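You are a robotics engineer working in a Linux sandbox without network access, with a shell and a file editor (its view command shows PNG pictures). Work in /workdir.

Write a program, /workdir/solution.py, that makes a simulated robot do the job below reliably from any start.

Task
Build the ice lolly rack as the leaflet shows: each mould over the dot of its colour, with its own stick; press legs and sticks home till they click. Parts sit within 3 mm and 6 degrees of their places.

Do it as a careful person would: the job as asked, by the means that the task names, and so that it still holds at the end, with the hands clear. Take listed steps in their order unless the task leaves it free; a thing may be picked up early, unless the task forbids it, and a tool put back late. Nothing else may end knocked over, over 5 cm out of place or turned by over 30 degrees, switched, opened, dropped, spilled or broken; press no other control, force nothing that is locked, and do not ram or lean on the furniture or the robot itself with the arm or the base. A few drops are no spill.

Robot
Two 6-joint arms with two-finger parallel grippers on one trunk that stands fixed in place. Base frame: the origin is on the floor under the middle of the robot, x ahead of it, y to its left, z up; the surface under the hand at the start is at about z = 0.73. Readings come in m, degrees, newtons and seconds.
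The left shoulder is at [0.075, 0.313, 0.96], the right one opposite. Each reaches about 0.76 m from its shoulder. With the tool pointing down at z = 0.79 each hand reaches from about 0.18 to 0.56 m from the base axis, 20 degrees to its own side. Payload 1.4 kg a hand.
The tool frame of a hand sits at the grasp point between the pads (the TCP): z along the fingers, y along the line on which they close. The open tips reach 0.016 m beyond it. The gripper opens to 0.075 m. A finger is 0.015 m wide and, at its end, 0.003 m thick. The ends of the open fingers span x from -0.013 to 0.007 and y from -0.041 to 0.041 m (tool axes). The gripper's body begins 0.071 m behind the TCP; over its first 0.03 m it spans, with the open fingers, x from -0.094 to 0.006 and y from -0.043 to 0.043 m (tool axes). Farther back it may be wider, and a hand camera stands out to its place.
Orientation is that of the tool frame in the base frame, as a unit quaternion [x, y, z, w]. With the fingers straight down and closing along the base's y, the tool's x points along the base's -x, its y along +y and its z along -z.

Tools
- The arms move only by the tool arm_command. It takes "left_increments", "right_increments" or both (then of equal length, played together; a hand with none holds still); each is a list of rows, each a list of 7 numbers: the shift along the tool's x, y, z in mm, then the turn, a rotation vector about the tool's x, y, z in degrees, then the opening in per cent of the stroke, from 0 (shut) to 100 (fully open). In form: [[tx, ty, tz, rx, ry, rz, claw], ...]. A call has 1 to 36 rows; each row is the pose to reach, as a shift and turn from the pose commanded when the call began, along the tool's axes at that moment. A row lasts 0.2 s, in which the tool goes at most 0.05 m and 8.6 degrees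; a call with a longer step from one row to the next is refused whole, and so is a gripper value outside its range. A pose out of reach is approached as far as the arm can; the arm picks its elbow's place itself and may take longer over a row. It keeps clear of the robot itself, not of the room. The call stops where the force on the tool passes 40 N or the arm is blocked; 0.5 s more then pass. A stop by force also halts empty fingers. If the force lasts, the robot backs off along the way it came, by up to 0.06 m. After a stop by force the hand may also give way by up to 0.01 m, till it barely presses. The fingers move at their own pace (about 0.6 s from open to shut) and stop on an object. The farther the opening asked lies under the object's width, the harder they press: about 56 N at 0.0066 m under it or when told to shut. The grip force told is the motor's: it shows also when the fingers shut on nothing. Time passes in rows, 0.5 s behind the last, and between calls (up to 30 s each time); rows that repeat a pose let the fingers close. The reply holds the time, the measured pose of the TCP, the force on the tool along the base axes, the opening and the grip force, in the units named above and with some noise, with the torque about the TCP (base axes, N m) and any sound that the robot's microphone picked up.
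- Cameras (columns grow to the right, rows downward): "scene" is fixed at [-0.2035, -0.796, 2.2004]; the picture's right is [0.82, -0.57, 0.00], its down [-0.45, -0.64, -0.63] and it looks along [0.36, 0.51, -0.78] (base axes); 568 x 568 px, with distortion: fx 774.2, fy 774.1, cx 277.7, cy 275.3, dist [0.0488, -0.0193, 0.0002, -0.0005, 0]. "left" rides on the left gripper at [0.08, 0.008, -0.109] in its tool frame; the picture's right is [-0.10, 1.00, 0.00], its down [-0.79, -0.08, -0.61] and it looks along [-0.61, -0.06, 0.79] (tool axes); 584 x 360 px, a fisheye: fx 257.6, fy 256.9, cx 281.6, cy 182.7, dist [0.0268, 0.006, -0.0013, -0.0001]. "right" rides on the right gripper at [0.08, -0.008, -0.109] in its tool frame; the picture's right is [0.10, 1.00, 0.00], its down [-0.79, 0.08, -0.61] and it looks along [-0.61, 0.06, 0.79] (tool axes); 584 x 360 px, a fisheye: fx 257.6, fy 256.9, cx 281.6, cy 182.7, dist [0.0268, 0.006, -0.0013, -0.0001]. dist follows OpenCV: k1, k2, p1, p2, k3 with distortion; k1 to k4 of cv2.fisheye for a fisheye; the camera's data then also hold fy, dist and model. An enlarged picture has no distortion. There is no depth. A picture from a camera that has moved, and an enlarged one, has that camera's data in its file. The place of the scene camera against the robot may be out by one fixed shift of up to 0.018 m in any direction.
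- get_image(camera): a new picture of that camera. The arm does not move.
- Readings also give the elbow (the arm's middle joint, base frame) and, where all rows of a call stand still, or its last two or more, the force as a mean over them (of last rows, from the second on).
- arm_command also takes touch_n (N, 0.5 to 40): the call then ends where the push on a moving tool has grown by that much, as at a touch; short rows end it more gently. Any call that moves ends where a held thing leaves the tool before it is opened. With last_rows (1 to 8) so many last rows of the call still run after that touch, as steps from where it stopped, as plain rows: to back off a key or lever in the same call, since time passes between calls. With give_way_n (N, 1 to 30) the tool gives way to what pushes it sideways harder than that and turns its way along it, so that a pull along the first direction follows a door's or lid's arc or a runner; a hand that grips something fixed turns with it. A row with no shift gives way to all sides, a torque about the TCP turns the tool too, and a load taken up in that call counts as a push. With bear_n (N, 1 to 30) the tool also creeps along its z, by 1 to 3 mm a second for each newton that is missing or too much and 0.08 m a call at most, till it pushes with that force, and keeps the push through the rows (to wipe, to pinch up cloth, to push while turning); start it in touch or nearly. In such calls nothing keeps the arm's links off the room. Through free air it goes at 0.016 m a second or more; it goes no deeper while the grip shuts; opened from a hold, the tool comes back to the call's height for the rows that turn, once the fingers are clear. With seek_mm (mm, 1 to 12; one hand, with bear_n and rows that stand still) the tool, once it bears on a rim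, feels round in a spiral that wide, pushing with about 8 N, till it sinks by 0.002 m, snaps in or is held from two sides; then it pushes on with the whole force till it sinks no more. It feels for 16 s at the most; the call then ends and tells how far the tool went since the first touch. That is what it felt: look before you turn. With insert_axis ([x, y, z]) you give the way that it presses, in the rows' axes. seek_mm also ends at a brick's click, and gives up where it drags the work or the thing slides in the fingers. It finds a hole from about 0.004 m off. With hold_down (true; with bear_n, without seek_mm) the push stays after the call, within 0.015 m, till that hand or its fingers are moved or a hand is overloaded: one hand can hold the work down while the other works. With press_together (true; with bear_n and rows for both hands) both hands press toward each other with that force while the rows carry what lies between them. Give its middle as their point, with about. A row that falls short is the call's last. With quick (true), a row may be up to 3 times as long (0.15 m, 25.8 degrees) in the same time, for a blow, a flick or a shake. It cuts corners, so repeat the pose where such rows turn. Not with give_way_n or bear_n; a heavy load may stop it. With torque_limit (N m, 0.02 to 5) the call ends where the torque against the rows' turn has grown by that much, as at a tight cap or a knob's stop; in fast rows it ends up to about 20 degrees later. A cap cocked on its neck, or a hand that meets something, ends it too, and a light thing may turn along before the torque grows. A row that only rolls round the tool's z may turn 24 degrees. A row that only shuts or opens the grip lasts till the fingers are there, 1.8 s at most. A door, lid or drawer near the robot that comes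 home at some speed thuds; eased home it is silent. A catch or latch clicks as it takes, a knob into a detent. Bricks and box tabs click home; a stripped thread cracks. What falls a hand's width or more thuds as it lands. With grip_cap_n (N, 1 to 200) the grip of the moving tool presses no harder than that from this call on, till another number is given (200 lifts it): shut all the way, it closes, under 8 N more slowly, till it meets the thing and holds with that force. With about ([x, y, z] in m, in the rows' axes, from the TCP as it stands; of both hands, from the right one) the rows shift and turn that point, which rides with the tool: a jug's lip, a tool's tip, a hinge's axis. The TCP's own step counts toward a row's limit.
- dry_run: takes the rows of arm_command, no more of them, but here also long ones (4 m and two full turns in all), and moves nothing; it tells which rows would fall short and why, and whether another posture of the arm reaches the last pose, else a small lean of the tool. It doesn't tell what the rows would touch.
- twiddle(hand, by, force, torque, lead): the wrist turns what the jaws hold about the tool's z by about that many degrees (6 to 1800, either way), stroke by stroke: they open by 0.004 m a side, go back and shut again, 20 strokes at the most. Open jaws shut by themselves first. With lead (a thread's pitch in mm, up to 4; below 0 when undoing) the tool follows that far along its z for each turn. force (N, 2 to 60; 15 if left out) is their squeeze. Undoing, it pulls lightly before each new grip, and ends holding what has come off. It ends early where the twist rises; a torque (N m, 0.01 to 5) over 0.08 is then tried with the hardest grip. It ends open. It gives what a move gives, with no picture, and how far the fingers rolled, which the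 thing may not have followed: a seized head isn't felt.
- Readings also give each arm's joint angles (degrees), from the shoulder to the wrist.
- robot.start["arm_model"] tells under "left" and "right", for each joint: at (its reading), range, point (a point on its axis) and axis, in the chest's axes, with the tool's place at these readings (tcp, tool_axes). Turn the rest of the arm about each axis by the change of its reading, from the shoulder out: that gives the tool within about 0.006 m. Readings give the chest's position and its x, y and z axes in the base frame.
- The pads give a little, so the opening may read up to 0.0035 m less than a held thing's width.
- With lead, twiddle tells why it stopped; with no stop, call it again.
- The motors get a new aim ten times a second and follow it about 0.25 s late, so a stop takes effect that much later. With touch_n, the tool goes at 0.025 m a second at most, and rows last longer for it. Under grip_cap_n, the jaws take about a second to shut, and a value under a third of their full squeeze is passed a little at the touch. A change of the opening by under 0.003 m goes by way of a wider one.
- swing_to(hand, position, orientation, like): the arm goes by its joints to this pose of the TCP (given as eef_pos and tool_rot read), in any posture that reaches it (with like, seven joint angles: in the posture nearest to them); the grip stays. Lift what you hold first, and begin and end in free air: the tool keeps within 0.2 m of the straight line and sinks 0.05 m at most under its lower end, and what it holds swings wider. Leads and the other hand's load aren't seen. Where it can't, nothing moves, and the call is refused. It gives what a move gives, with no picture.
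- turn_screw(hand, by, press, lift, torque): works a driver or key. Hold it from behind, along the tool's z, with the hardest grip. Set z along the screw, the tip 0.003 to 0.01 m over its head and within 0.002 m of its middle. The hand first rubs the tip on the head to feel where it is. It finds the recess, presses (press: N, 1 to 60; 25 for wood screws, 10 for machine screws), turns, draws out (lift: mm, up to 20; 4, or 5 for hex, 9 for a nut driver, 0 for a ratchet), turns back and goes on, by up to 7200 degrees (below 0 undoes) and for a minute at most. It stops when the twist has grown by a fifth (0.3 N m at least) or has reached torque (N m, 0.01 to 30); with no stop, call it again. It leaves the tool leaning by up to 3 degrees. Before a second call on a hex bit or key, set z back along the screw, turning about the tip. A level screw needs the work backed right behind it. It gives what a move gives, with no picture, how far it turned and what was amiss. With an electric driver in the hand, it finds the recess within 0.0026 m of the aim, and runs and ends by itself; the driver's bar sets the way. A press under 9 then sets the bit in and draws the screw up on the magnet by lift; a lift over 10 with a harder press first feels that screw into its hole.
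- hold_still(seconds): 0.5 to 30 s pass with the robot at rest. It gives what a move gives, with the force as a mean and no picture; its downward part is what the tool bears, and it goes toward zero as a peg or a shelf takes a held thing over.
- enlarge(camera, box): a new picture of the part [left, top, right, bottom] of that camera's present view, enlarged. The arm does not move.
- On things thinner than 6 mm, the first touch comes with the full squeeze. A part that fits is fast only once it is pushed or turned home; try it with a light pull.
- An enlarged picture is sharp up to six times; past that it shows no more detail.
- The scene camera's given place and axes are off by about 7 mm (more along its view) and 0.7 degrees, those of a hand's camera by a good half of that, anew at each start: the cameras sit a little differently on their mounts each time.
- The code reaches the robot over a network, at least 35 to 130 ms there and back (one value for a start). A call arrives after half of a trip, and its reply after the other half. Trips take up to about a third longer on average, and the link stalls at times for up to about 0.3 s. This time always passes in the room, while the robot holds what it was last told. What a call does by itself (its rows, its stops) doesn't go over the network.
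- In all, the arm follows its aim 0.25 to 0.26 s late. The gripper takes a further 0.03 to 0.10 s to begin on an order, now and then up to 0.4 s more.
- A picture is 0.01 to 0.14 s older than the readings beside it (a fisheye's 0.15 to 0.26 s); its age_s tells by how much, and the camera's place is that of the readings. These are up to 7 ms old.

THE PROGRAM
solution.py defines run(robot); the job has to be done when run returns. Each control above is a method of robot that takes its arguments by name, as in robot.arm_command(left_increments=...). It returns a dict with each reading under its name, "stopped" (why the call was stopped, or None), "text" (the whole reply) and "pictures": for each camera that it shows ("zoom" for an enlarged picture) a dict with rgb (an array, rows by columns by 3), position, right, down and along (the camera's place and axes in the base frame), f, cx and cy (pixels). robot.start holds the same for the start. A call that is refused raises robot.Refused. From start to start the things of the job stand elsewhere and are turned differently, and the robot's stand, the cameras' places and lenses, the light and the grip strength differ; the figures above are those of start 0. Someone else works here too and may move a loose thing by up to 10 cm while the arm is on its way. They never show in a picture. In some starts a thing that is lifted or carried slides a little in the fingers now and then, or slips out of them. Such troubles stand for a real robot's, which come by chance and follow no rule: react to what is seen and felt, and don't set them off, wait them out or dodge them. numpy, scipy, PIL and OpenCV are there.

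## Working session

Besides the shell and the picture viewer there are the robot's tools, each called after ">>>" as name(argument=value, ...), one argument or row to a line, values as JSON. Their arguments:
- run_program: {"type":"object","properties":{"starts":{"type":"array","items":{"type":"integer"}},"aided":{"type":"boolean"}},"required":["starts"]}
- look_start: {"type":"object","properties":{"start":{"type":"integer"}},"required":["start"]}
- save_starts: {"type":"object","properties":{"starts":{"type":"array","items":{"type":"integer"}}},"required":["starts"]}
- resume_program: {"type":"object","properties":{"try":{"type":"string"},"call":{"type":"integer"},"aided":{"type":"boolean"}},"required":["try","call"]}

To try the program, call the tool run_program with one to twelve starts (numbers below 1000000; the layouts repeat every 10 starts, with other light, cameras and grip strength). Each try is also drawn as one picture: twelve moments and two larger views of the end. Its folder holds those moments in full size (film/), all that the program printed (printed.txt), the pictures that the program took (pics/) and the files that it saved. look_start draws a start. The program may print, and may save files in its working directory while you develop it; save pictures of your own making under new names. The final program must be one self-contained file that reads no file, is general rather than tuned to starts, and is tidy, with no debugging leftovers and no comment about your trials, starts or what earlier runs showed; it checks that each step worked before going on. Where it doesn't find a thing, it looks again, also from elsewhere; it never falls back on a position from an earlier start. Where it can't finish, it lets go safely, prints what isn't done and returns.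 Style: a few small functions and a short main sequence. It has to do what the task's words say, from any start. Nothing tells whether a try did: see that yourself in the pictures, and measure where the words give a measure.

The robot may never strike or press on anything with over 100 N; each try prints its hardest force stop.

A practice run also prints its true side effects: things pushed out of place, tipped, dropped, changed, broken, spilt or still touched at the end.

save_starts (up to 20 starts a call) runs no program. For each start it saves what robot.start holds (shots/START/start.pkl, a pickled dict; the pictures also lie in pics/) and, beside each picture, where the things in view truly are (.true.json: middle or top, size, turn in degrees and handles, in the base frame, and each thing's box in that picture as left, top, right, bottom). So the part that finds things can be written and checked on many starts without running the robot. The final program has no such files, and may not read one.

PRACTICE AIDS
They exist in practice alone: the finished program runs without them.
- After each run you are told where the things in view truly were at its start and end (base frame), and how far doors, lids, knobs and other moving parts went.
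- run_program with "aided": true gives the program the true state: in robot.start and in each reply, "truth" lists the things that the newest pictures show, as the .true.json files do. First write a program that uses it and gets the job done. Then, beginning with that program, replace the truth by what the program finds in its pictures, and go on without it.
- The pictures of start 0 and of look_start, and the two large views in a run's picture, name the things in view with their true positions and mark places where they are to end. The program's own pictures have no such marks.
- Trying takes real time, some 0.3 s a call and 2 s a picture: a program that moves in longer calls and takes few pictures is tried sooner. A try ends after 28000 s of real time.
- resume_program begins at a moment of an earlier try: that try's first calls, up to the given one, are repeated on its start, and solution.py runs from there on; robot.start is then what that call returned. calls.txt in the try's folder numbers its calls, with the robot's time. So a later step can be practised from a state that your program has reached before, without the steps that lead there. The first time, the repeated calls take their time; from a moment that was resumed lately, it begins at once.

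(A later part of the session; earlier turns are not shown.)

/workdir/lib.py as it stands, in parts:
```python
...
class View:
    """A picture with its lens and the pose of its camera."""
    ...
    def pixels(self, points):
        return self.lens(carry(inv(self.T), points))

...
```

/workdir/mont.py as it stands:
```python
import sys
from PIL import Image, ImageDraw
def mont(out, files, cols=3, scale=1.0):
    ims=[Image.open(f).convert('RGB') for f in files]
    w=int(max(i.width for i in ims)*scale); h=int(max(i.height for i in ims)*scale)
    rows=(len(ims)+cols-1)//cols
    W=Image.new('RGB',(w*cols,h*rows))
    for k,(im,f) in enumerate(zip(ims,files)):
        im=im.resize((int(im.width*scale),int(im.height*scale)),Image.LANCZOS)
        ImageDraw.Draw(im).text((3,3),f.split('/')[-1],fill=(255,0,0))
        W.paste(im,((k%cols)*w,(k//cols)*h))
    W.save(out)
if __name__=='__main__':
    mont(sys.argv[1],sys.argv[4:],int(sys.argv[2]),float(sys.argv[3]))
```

>>> run_program(
  starts=[6],
  aided=true,
)

```text
start 6: the program ran to its end; ended at 166 s after 256 calls; force stops 0; side effects: none; picture: runs/004_start6/film.png
truly, at the start (base frame, m): drip pan middle [0.32, -0.31, 0.752], turned -90.0 degrees; rack plate middle [0.28, -0.01, 0.756], turned -90.0 degrees; lolly mould middle [0.475, 0.437, 0.77], turned -88.0 degrees; lolly mould middle [0.285, 0.406, 0.781], turned 61.0 degrees; lolly mould middle [0.41, 0.242, 0.781], turned -37.0 degrees; lolly mould middle [0.589, 0.425, 0.77], turned 67.0 degrees; lolly mould middle [0.609, 0.239, 0.743], turned 174.0 degrees; lolly mould middle [0.513, -0.031, 0.781], turned -105.0 degrees; rack leg middle [0.325, 0.325, 0.791], turned -90.0 degrees; rack leg middle [0.325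, 0.245, 0.791], turned -90.0 degrees; lolly stick middle [0.481, -0.507, 0.747], turned -124.0 degrees; lolly stick middle [0.441, -0.287, 0.758], turned 99.0 degrees; lolly stick middle [0.252, -0.359, 0.758], turned 96.0 degrees; lolly stick middle [0.545, -0.374, 0.758], turned -28.0 degrees; lolly stick middle [0.417, -0.206, 0.757], turned -129.0 degrees; lolly stick middle [0.433, -0.368, 0.758], turned 29.0 degrees
truly, at the end (base frame, m): drip pan middle [0.32, -0.31, 0.752], turned -90.0 degrees; rack plate middle [0.28, -0.01, 0.756], turned -90.0 degrees; lolly mould middle [0.475, 0.437, 0.77], turned -88.0 degrees; lolly mould middle [0.285, 0.406, 0.781], turned 61.0 degrees; lolly mould middle [0.41, 0.242, 0.781], turned -37.0 degrees; lolly mould middle [0.589, 0.425, 0.77], turned 67.0 degrees; lolly mould middle [0.609, 0.239, 0.743], turned 174.0 degrees; lolly mould middle [0.513, -0.031, 0.781], turned -105.0 degrees; rack leg middle [0.325, 0.325, 0.791], turned -90.0 degrees; rack leg middle [0.325, 0.245, 0.791], turned -90.0 degrees; lolly stick middle [0.481, -0.507, 0.747], turned -124.0 degrees; lolly stick middle [0.441, -0.287, 0.758], turned 99.0 degrees; lolly stick middle [0.252, -0.359, 0.758], turned 96.0 degrees; lolly stick middle [0.545, -0.374, 0.758], turned -28.0 degrees; lolly stick middle [0.417, -0.206, 0.757], turned -129.0 degrees; lolly stick middle [0.433, -0.368, 0.758], turned 29.0 degrees
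 -1.0, -1.9] 
swing 120.3 dp [-0.85  1.38  0.81] dq [-0.1  -0.18  0.3   0.16 -0.19 -0.17] q [-50.  36.  74.  75.   0.  -7.] F [-4.5, 4.8, -1.3] 
swing 122.5 dp [ 1.32 -0.62  0.02] dq [-0.03  0.65 -0.81  0.51 -0.18 -0.11] q [-37.  16. 107.  52.  11.  30.] F [2.4, -2.4, -0.2] 
swing 124.5 dp [ 0.3   1.56 -0.02] dq [ 0.17 -0.08  0.14  0.03 -0.17 -0.14] q [-38.  16. 100.  62.  18.  47.] F [2.3, -2.0, -0.8] 
swing 127.4 dp [0.02 0.74 0.31] dq [ 0.22 -0.13  0.17 -0.06  0.21 -0.22] q [ -45.   23.   91.   65.   -0. -104.] F [-5.0, 4.9, -1.3] 
swing 129.7 dp [ 1.16 -0.59 -0.07] dq [ 0.32  0.26 -0.19 -0.09  0.37  0.06] q [-56.  -4. 126.  30. -12. -51.] F [1.4, -2.1, 0.6] 
swing 131.8 dp [-0.46  0.61  0.59] dq [-0.09 -0.42  0.35 -0.17 -0.38 -0.12] q [-44.  11. 112.  36.   6. -79.] F [2.4, -3.0, 0.8] 
swing 133.9 dp [-0.89  0.08  0.06] dq [-0.01 -0.13  0.26 -0.08  0.23 -0.17] q [ -62.   18.   97.   57.  -15. -107.] F [-0.3, 4.0, -3.6] 
swing 136.7 dp [-0.86  0.19  0.34] dq [-0.15 -0.09  0.09  0.11 -0.1  -0.03] q [-43.  28.  82.  75.  -4.  40.] F [-5.1, 5.3, -2.6] 
swing 139.4 dp [ 0.27 -0.17 -1.07] dq [ 0.15  0.19  0.03 -0.19  0.15  0.33] q [-52.  26.  87.  69.  -9. -89.] F [3.4, -3.2, 0.4] 
swing 141.4 dp [ 1.5   0.34 -1.15] dq [ 0.23  0.17  0.04 -0.27  0.03  0.27] q [-54.  19.  93.  48.  -6. -99.] F [-1.1, 3.4, -1.2] 
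swing 144.1 dp [ 0.56 -2.06 -0.79] dq [-0.17  0.3  -0.15 -0.23  0.02 -0.11] q [-42.   6. 105.  50. -10.  27.] F [-0.2, 0.2, -1.7] 
swing 146.4 dp [ 0.8  -0.54  0.41] dq [-0.05  0.13 -0.18 -0.01 -0.08  0.34] q [-38.   7. 107.  54.   3. -31.] F [0.7, 0.1, 0.5] 
swing 148.7 dp [ 0.44 -0.5   1.79] dq [-0.06 -0.31 -0.06 -0.16 -0.07 -0.08] q [-55.  13. 110.  51.  -7.  43.] F [1.6, -1.1, 1.2] 
swing 151.3 dp [-0.9   0.31  0.28] dq [ 0.02 -0.2   0.25 -0.07  0.23  0.03] q [-51.  21.  87.  79.  -7. -68.] F [1.9, -3.3, 0.2] 
swing 153.4 dp [-1.17  0.9   0.26] dq [-0.   -0.45  0.51 -0.1   0.16 -0.14] q [-53.  24.  80.  75. -14. -30.] F [-4.2, 4.4, -2.7] 
swing 155.7 dp [ 0.72 -0.35 -0.49] dq [-0.04  0.1  -0.05 -0.17 -0.1   0.07] q [-37.   2. 107.  61.  12. -59.] F [3.4, -1.8, 2.0] 
swing 158.1 dp [0.22 1.23 0.58] dq [ 0.19 -0.2   0.37 -0.18  0.27  0.34] q [-43.  47.  60.  67.  10. -94.] F [-5.1, 5.4, -1.0] 
swing 160.8 dp [ 0.45 -0.18 -1.74] dq [-0.    0.38 -0.   -0.1  -0.01  0.23] q [-33.  24.  87.  71.  13.  20.] F [4.1, -2.9, 1.1] 
swing 163.1 dp [-2.   -2.37 -0.11] dq [-0.45 -0.25  0.32 -0.59 -0.14 -0.25] q [-76.  35.  75.  77. -30.  24.] F [-1.9, 5.0, -0.7]
```

```bash
cd /workdir; ls runs/004_start6; head -75 runs/004_start6/printed.txt | cut -c1-200
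```

```text
calls.txt
film
film.png
log.pkl
pics
printed.txt
solution.py
/workdir/runs/004_start6 2 True
swing 1.2 dp [-0.05  1.45  1.27] dq [-0.02 -0.23 -0.13 -0.17 -0.39  0.04] q [ 60.  19.  92.  74.  16. -37.] F [0.2, -0.5, 2.7] 
t: 1.2
left_eef_pos: [0.3165, 0.1079, 0.9599]
left_tool_rot: [0.001, 1.0, 0.002, 0.002]
left_force: [0.3, 0.3, 0.6]
left_torque: [0.03, 0.01, 0.02]
left_opening: 0.0749
left_grip_force: 0.0
left_joint angles: [32.8, 18.7, 0.0, 87.3, 74.0, 90.4, 32.7]
left_elbow: [0.1486, 0.2434, 1.2092]
right_eef_pos: [0.2725, -0.0751, 0.9538]
right_tool_rot: [0.743, -0.654, 0.141, 0.019]
right_force: [0.2, -0.5, 2.7]
right_torque: [0.0, 0.05, -0.08]
right_opening: 0.075
right_grip_force: 0.0
right_joint angles: [59.7, 19.4, 0.0, 91.8, 74.2, 105.5, -36.8]
right_elbow: [0.1142, -0.2059, 1.2075]
chest position: [-0.0001, -0.0, 0.9599]
chest axes: [[1.0, 0.0, 0.0], [0.0, 1.0, 0.0], [0.0, 0.0, 1.0]]
 hold 2.2 dp [-0.05  1.35  1.67] dq [ 0.08 -0.33 -0.13 -0.07 -0.19  0.04] q [ 60.  19.  92.  74.  16. -37.] F [0.9, 0.4, 0.5] 
 hold 3.3 dp [-0.05  1.35  1.67] dq [ 0.08 -0.33 -0.13 -0.07 -0.19  0.04] q [ 60.  19.  92.  74.  16. -37.] F [0.4, 0.3, 0.8] 
 hold 4.3 dp [-0.15  1.25  1.57] dq [ 0.08 -0.33 -0.13 -0.07 -0.19  0.04] q [ 60.  19.  92.  74.  16. -37.] F [-1.0, 0.5, 0.3] 
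 step[1, 0, 0] 5.1 dp [-0.66  0.92  0.32] dq [ 0.07 -0.15 -0.03 -0.13 -0.2   0.03] q [ 60.  19.  92.  74.  16. -37.] F [2.3, 5.2, 1.5] 
 step[1, 0, 0] 5.8 dp [-0.66  0.18 -0.82] dq [-0.04 -0.06  0.18 -0.1  -0.21  0.03] q [ 60.  19.  92.  74.  16. -37.] F [1.4, 4.5, 0.0] 
 step[1, 0, 0] 6.6 dp [-0.37  0.44 -1.17] dq [-0.04  0.13 -0.02 -0.06 -0.22  0.03] q [ 59.  19.  92.  74.  16. -37.] F [0.5, 2.3, 0.7] 
 step[1, 0, 0] 7.4 dp [-0.47  1.11 -1.12] dq [ 0.06  0.31 -0.21 -0.03 -0.23  0.13] q [ 59.  19.  92.  74.  16. -37.] F [0.6, 2.7, -1.0] 
 step[-1, 0, 0] 8.1 dp [-0.47  0.24 -0.97] dq [-0.04  0.13 -0.02 -0.06 -0.22  0.03] q [ 59.  19.  92.  74.  16. -37.] F [2.0, 2.8, 0.1] 
 step[-1, 0, 0] 8.9 dp [-0.56 -0.12 -0.82] dq [-0.04 -0.06  0.18 -0.1  -0.21 -0.07] q [ 60.  19.  92.  74.  16. -37.] F [-0.8, 0.2, -0.7] 
 step[-1, 0, 0] 9.6 dp [-0.76 -0.88 -0.38] dq [-0.03 -0.25  0.37 -0.13 -0.2  -0.07] q [ 60.  19.  92.  74.  16. -37.] F [-0.5, -0.3, -0.3] 
 step[-1, 0, 0] 10.4 dp [-0.25  0.25  0.67] dq [-0.02 -0.33  0.17 -0.27 -0.19 -0.06] q [ 60.  19.  92.  74.  16. -37.] F [2.7, 3.8, 1.7] 
 step[0, 2, 0] 11.1 dp [0.6  0.05 0.08] dq [-0.18 -0.09 -0.03 -0.18 -0.17 -0.12] q [ 60.  19.  92.  74.  16. -37.] F [0.0, 0.4, -0.2] 
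 step[0, 2, 0] 11.9 dp [ 0.75 -0.16 -1.51] dq [-0.23  0.15  0.17 -0.3  -0.14 -0.29] q [ 60.  19.  93.  74.  16. -37.] F [1.2, 1.7, 0.9] 
 step[0, -2, 0] 12.6 dp [-0.6  -0.75 -1.42] dq [-0.08 -0.09  0.47 -0.28 -0.17 -0.02] q [ 60.  19.  93.  74.  16. -37.] F [0.6, 0.7, -1.7] 
 step[0, -2, 0] 13.4 dp [-1.05 -0.55 -0.83] dq [ 0.08 -0.33  0.57 -0.37 -0.19  0.04] q [ 60.  19.  92.  74.  16. -37.] F [-0.9, -1.0, -0.1] 
 step[0, 0, 2] 14.2 dp [-1.13  0.6   0.58] dq [ 0.06 -0.34  0.14 -0.21 -0.2   0.13] q [ 60.  19.  92.  74.  16. -37.] F [1.5, 2.0, 0.5] 
 step[0, 0, 2] 14.9 dp [-0.9   0.45  0.39] dq [ 0.05 -0.35  0.22 -0.15 -0.21  0.12] q [ 60.  19.  93.  73.  16. -37.] F [-0.8, 0.4, 0.0] 
 step[0, 0, -2] 15.7 dp [-1.53 -0.5  -1.02] dq [ 0.06 -0.34  0.54 -0.41 -0.2   0.13] q [ 60.  19.  93.  74.  16. -37.] F [-0.6, -1.1, -1.1] 
 step[0, 0, -2] 16.4 dp [-0.75 -0.05 -0.73] dq [-0.02 -0.33  0.47 -0.47 -0.19 -0.06] q [ 60.  19.  92.  74.  16. -37.] F [-1.2, -2.1, -0.3] 
swing 18.6 dp [ 0.73  0.86 -0.21] dq [-0.05  0.39 -0.41  0.16 -0.1  -0.  ] q [ 35.   6. 107.  54. -11. -47.] F [-0.4, 0.2, -0.4] 
t: 18.6
left_eef_pos: [0.3164, 0.1076, 0.9598]
left_tool_rot: [0.001, 1.0, 0.002, 0.002]
left_force: [-1.5, 1.5, -1.2]
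left_torque: [0.0, 0.0, 0.01]
left_opening: 0.0749
left_grip_force: 0.1
left_joint angles: [32.8, 18.7, 0.0, 87.3, 74.0, 90.4, 32.7]
left_elbow: [0.1486, 0.2434, 1.2092]
right_eef_pos: [0.3233, -0.1167, 0.9409]
right_tool_rot: [-0.654, 0.742, 0.084, 0.123]
right_force: [-0.4, 0.2, -0.4]
right_torque: [-0.07, 0.03, -0.07]
right_opening: 0.075
right_grip_force: 0.1
right_joint angles: [34.7, 5.6, 0.0, 106.8, 54.5, 78.9, -46.8]
right_elbow: [0.097, -0.275, 1.2229]
chest position: [-0.0001, -0.0, 0.9599]
chest axes: [[1.0, 0.0, 0.0], [0.0, 1.0, 0.0], [0.0, 0.0, 1.0]]
 hold 19.6 dp [ 0.93  0.56 -0.21] dq [-0.05  0.49 -0.41  0.16 -0.1   0.1 ] q [ 35.   6. 107.  54. -11. -47.] F [1.2, 1.6, 0.2] 
 hold 20.7 dp [ 0.93  0.56 -0.21] dq [-0.05  0.39 -0.41  0.16 -0.1   0.1 ] q [ 35.   6. 107.  54. -11. -47.] F [0.5, 0.9, 0.7] 
 hold 21.7 dp [ 0.93  0.56 -0.21] dq [-0.05  0.39 -0.41  0.16 -0.1   0.1 ] q [ 35.   6. 107.  54. -11. -47.] F [0.5, 0.8, 0.5] 
 step[1, 0, 0] 22.5 dp [ 1.44  0.91 -0.12] dq [-0.01  0.51 -0.61  0.21 -0.07  0.03] q [ 35.   6. 107.  54. -11. -47.] F [1.2, 2.1, 1.1] 
 step[1, 0, 0] 23.2 dp [-0.64  0.06 -1.23] dq [ 0.12  0.33 -0.2   0.26 -0.04  0.06] q [ 35.   5. 107.  54. -11. -47.] F [1.6, 0.9, 0.1] 
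 step[1, 0, 0] 24.0 dp [ 0.67 -0.09 -1.24] dq [-0.05  0.55 -0.3   0.21 -0.01 -0.11] q [ 34.   5. 108.  54. -11. -47.] F [2.2, 2.1, 0.6] 
 step[1, 0, 0] 24.7 dp [ 0.28  0.56 -0.65] dq [ 0.09  0.46 -0.39  0.26  0.02  0.03] q [ 34.   5. 108.  54. -11. -47.] F [1.1, 1.5, 0.1] 
 step[-1, 0, 0] 25.5 dp [ 0.17 -0.39 -0.94] dq [-0.05  0.35 -0.2   0.21 -0.01 -0.11] q [ 34.   5. 108.  54. -11. -47.] F [1.3, 0.7, -0.4] 
 step[-1, 0, 0] 26.2 dp [-0.24 -0.64 -1.43] dq [-0.08  0.23 -0.    0.16 -0.04 -0.14] q [ 34.   5. 108.  54. -11. -47.] F [-0.8, -0.6, 0.0] 
 step[-1, 0, 0] 27.0 dp [-0.56 -0.69 -1.32] dq [-0.01  0.11  0.09  0.11 -0.07 -0.17] q [ 35.   5. 108.  54. -11. -47.] F [-1.1, -1.1, -1.3] 
 step[-1, 0, 0] 27.8 dp [ 0.03 -1.24 -0.71] dq [-0.25 -0.01  0.09  0.06 -0.1  -0.3 ] q [ 34.   5. 107.  54. -11. -47.] F [-0.8, -1.0, -0.2] 
 step[0, 2, 0] 28.5 dp [ 1.31 -0.7  -0.93] dq [-0.3   0.31 -0.19  0.16 -0.15 -0.35] q [ 35.   5. 107.  54. -11. -47.] F [0.2, 0.2, 0.5] 
 step[0, 2, 0] 29.3 dp [ 1.69 -0.67 -1.36] dq [-0.35  0.54 -0.37  0.25 -0.21 -0.5 ] q [ 35.   5. 108.  54. -11. -47.] F [1.2, 0.0, 0.4] 
 step[0, -2, 0] 30.0 dp [-0.49 -1.2  -0.93] dq [-0.2   0.11  0.11  0.16 -0.15 -0.25] q [ 35.   5. 108.  54. -11. -47.] F [-0.4, -0.1, -0.6] 
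 step[0, -2, 0] 30.8 dp [-0.87 -0.34 -0.41] dq [-0.05 -0.11  0.19  0.06 -0.1  -0.  ] q [ 35.   5. 107.  54. -11. -47.] F [-0.7, -0.7, -1.5] 
```

```bash
cd /workdir; P=runs/004_start6/pics; python3 mont.py v/a.png 3 1 $(ls $P/*zoom.png | sed -n '1,6p;23,25p'); cat $P/002_zoom.json $P/001_right.json
```

```text
cat: runs/004_start6/pics/002_zoom.json: No such file or directory
cat: runs/004_start6/pics/001_right.json: No such file or directory
```

View /workdir/v/a.png

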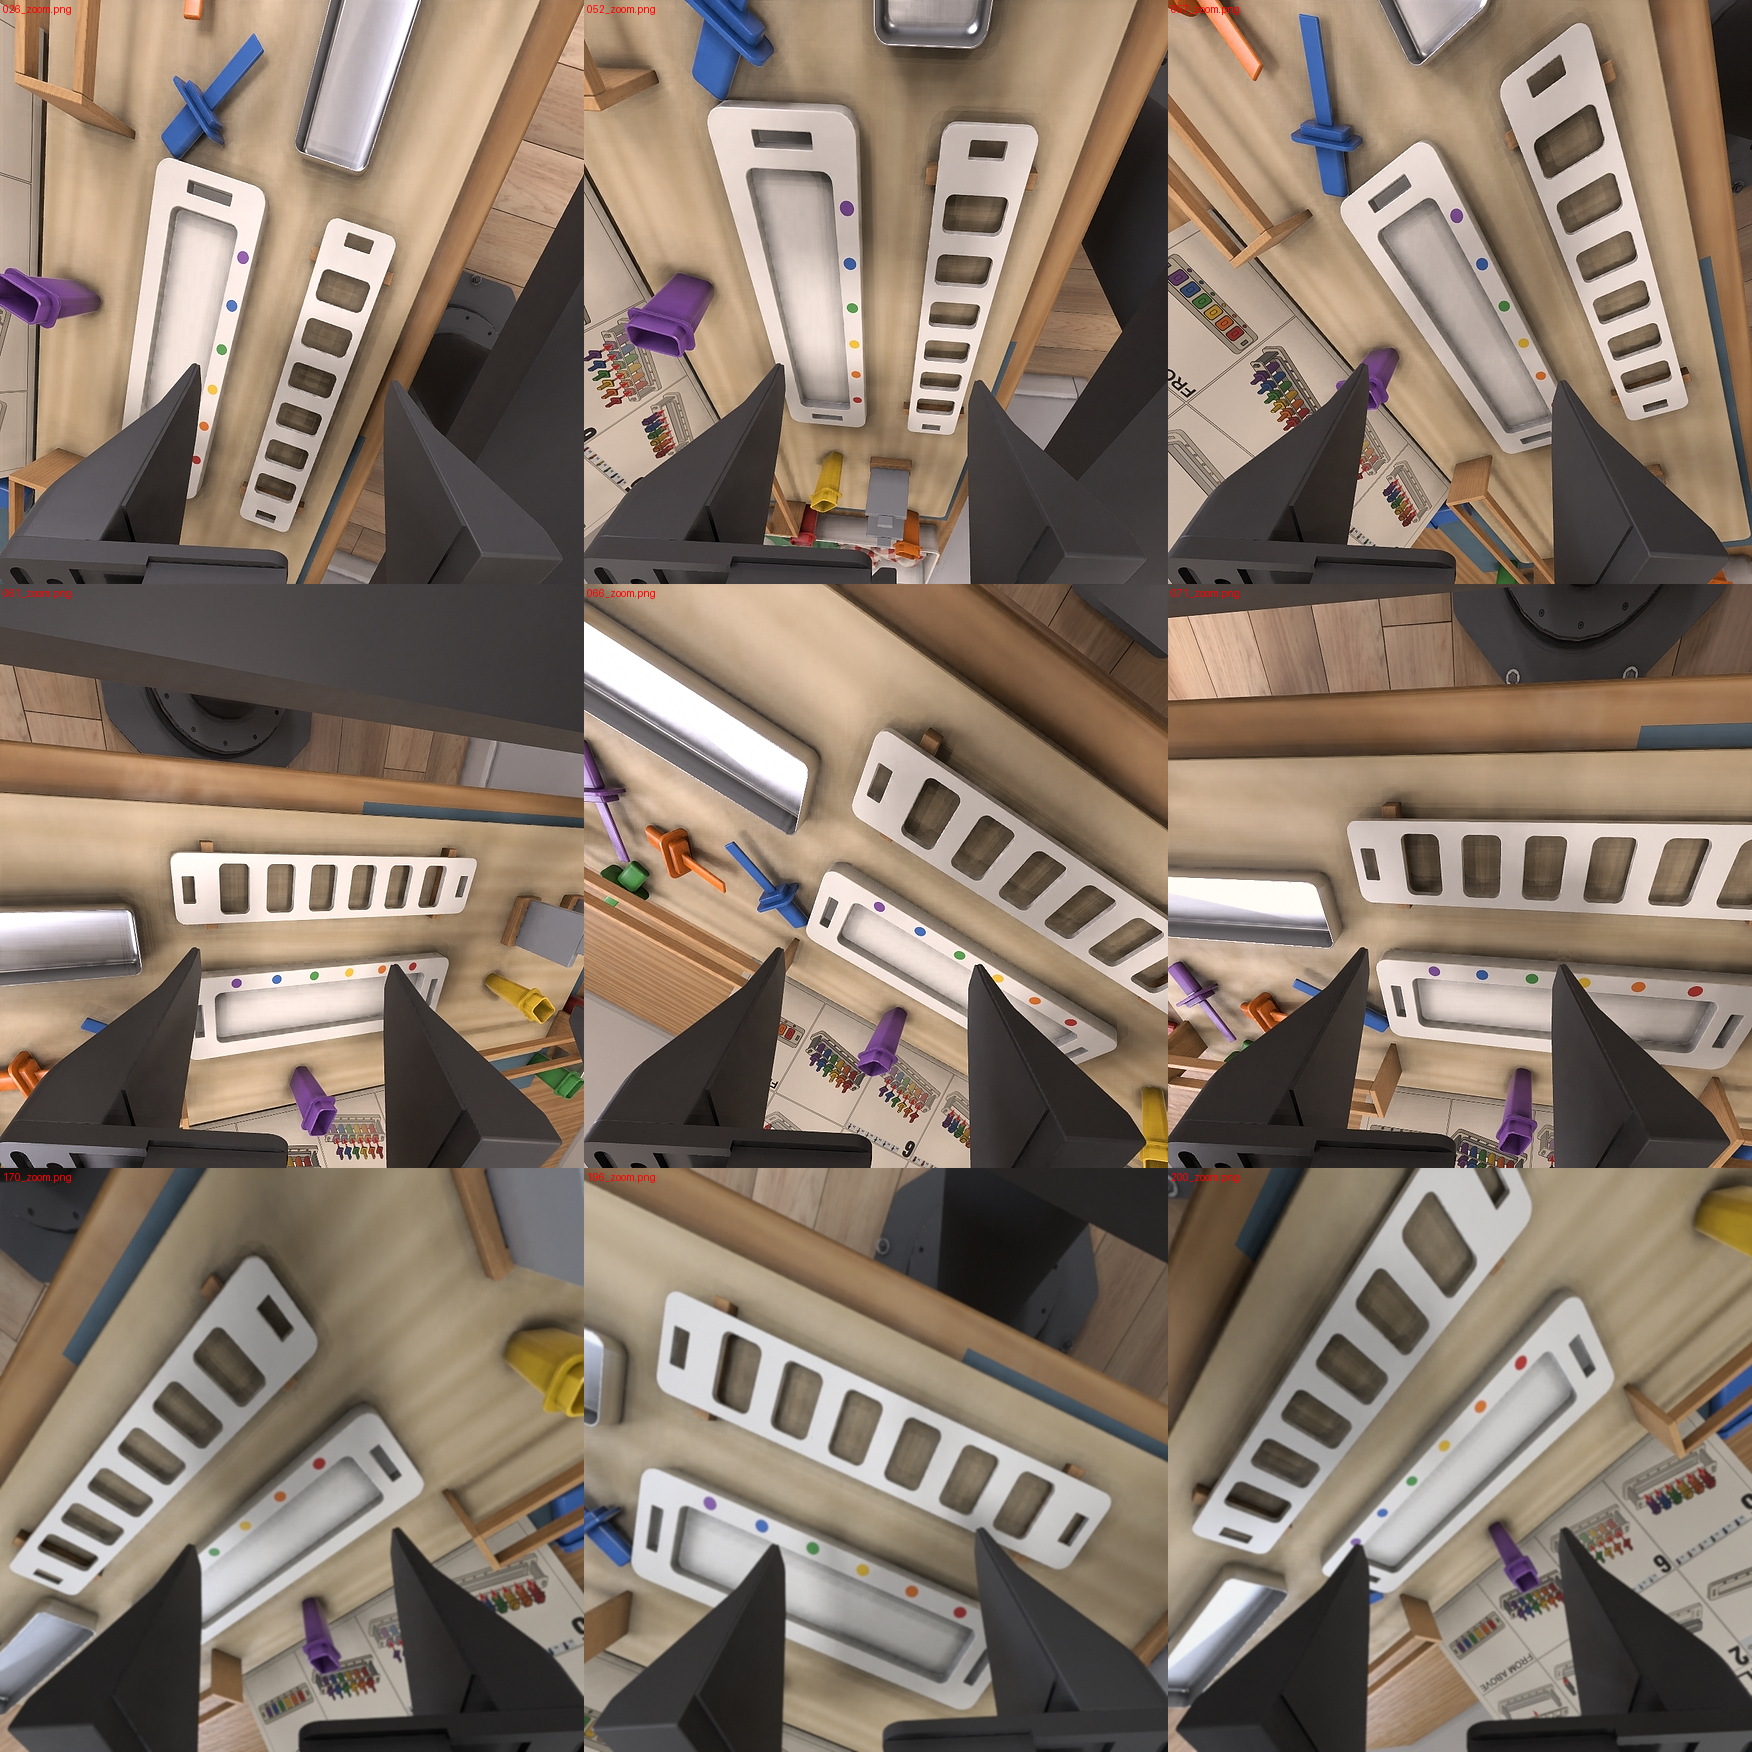

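```bash
cd /workdir; cat > dev.py <<'E'
from lib import *
import json, pickle, glob, os, sys
from PIL import Image
np.set_printoptions(precision=2,suppress=True,linewidth=170)
def loadpic(p):
    d=json.load(open(p[:-4]+'.json')); d['rgb']=np.array(Image.open(p).convert('RGB')); return d
def save(p,a): Image.fromarray(np.ascontiguousarray(a).astype(np.uint8)).save(p)
def rect(v,O,u,w,ur,wr,s=4,grid=10):
    """plane O + a*u + b*w ; a to the right, b up; ranges in mm"""
    a=np.arange(ur[0]*s,ur[1]*s)/s; b=np.arange(wr[1]*s,wr[0]*s,-1)/s
    P=np.array(O)+a[None,:,None]*np.array(u)/1e3+b[:,None,None]*np.array(w)/1e3
    px=v.pixels(P).astype(np.float32); im=cv2.remap(v.rgb,px[...,0],px[...,1],cv2.INTER_CUBIC)
    if grid:
        o=im.copy()
        for g in range(-1000,1000,grid):
            x=int((g-ur[0])*s); y=int((wr[1]-g)*s)
            cv2.line(o,(x,0),(x,9999),(0,0,255),1); cv2.line(o,(0,y),(9999,y),(0,0,255),1)
        im=cv2.addWeighted(im,.78,o,.22,0)
        for g in range(-1000,1000,grid*2):
            x=int((g-ur[0])*s); y=int((wr[1]-g)*s)
            cv2.putText(im,str(g),(x+1,10),0,.35,(255,0,0)); cv2.putText(im,str(g),(1,y-1),0,.35,(255,0,0))
    return im
def tile(ims,cols):
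    h=max(i.shape[0] for i in ims); w=max(i.shape[1] for i in ims); rows=-(-len(ims)//cols)
    o=np.zeros((h*rows,w*cols,3),np.uint8)
    for k,i in enumerate(ims): o[k//cols*h:k//cols*h+i.shape[0],k%cols*w:k%cols*w+i.shape[1]]=i
    return o
E
python3 -c "
from dev import *
P='runs/003_start1/pics/'
a=rect(View(loadpic(P+'011_zoom.png')),[.38,-.06,.759],-Y,X,(-180,180),(-50,50),5)
b=rect(View(loadpic(P+'010_zoom.png')),[.38,-.06,.759],-Y,X,(-180,180),(50,180),5)
save('v/a.png',np.vstack([b,a]))
"
```

```text
(no output)
```

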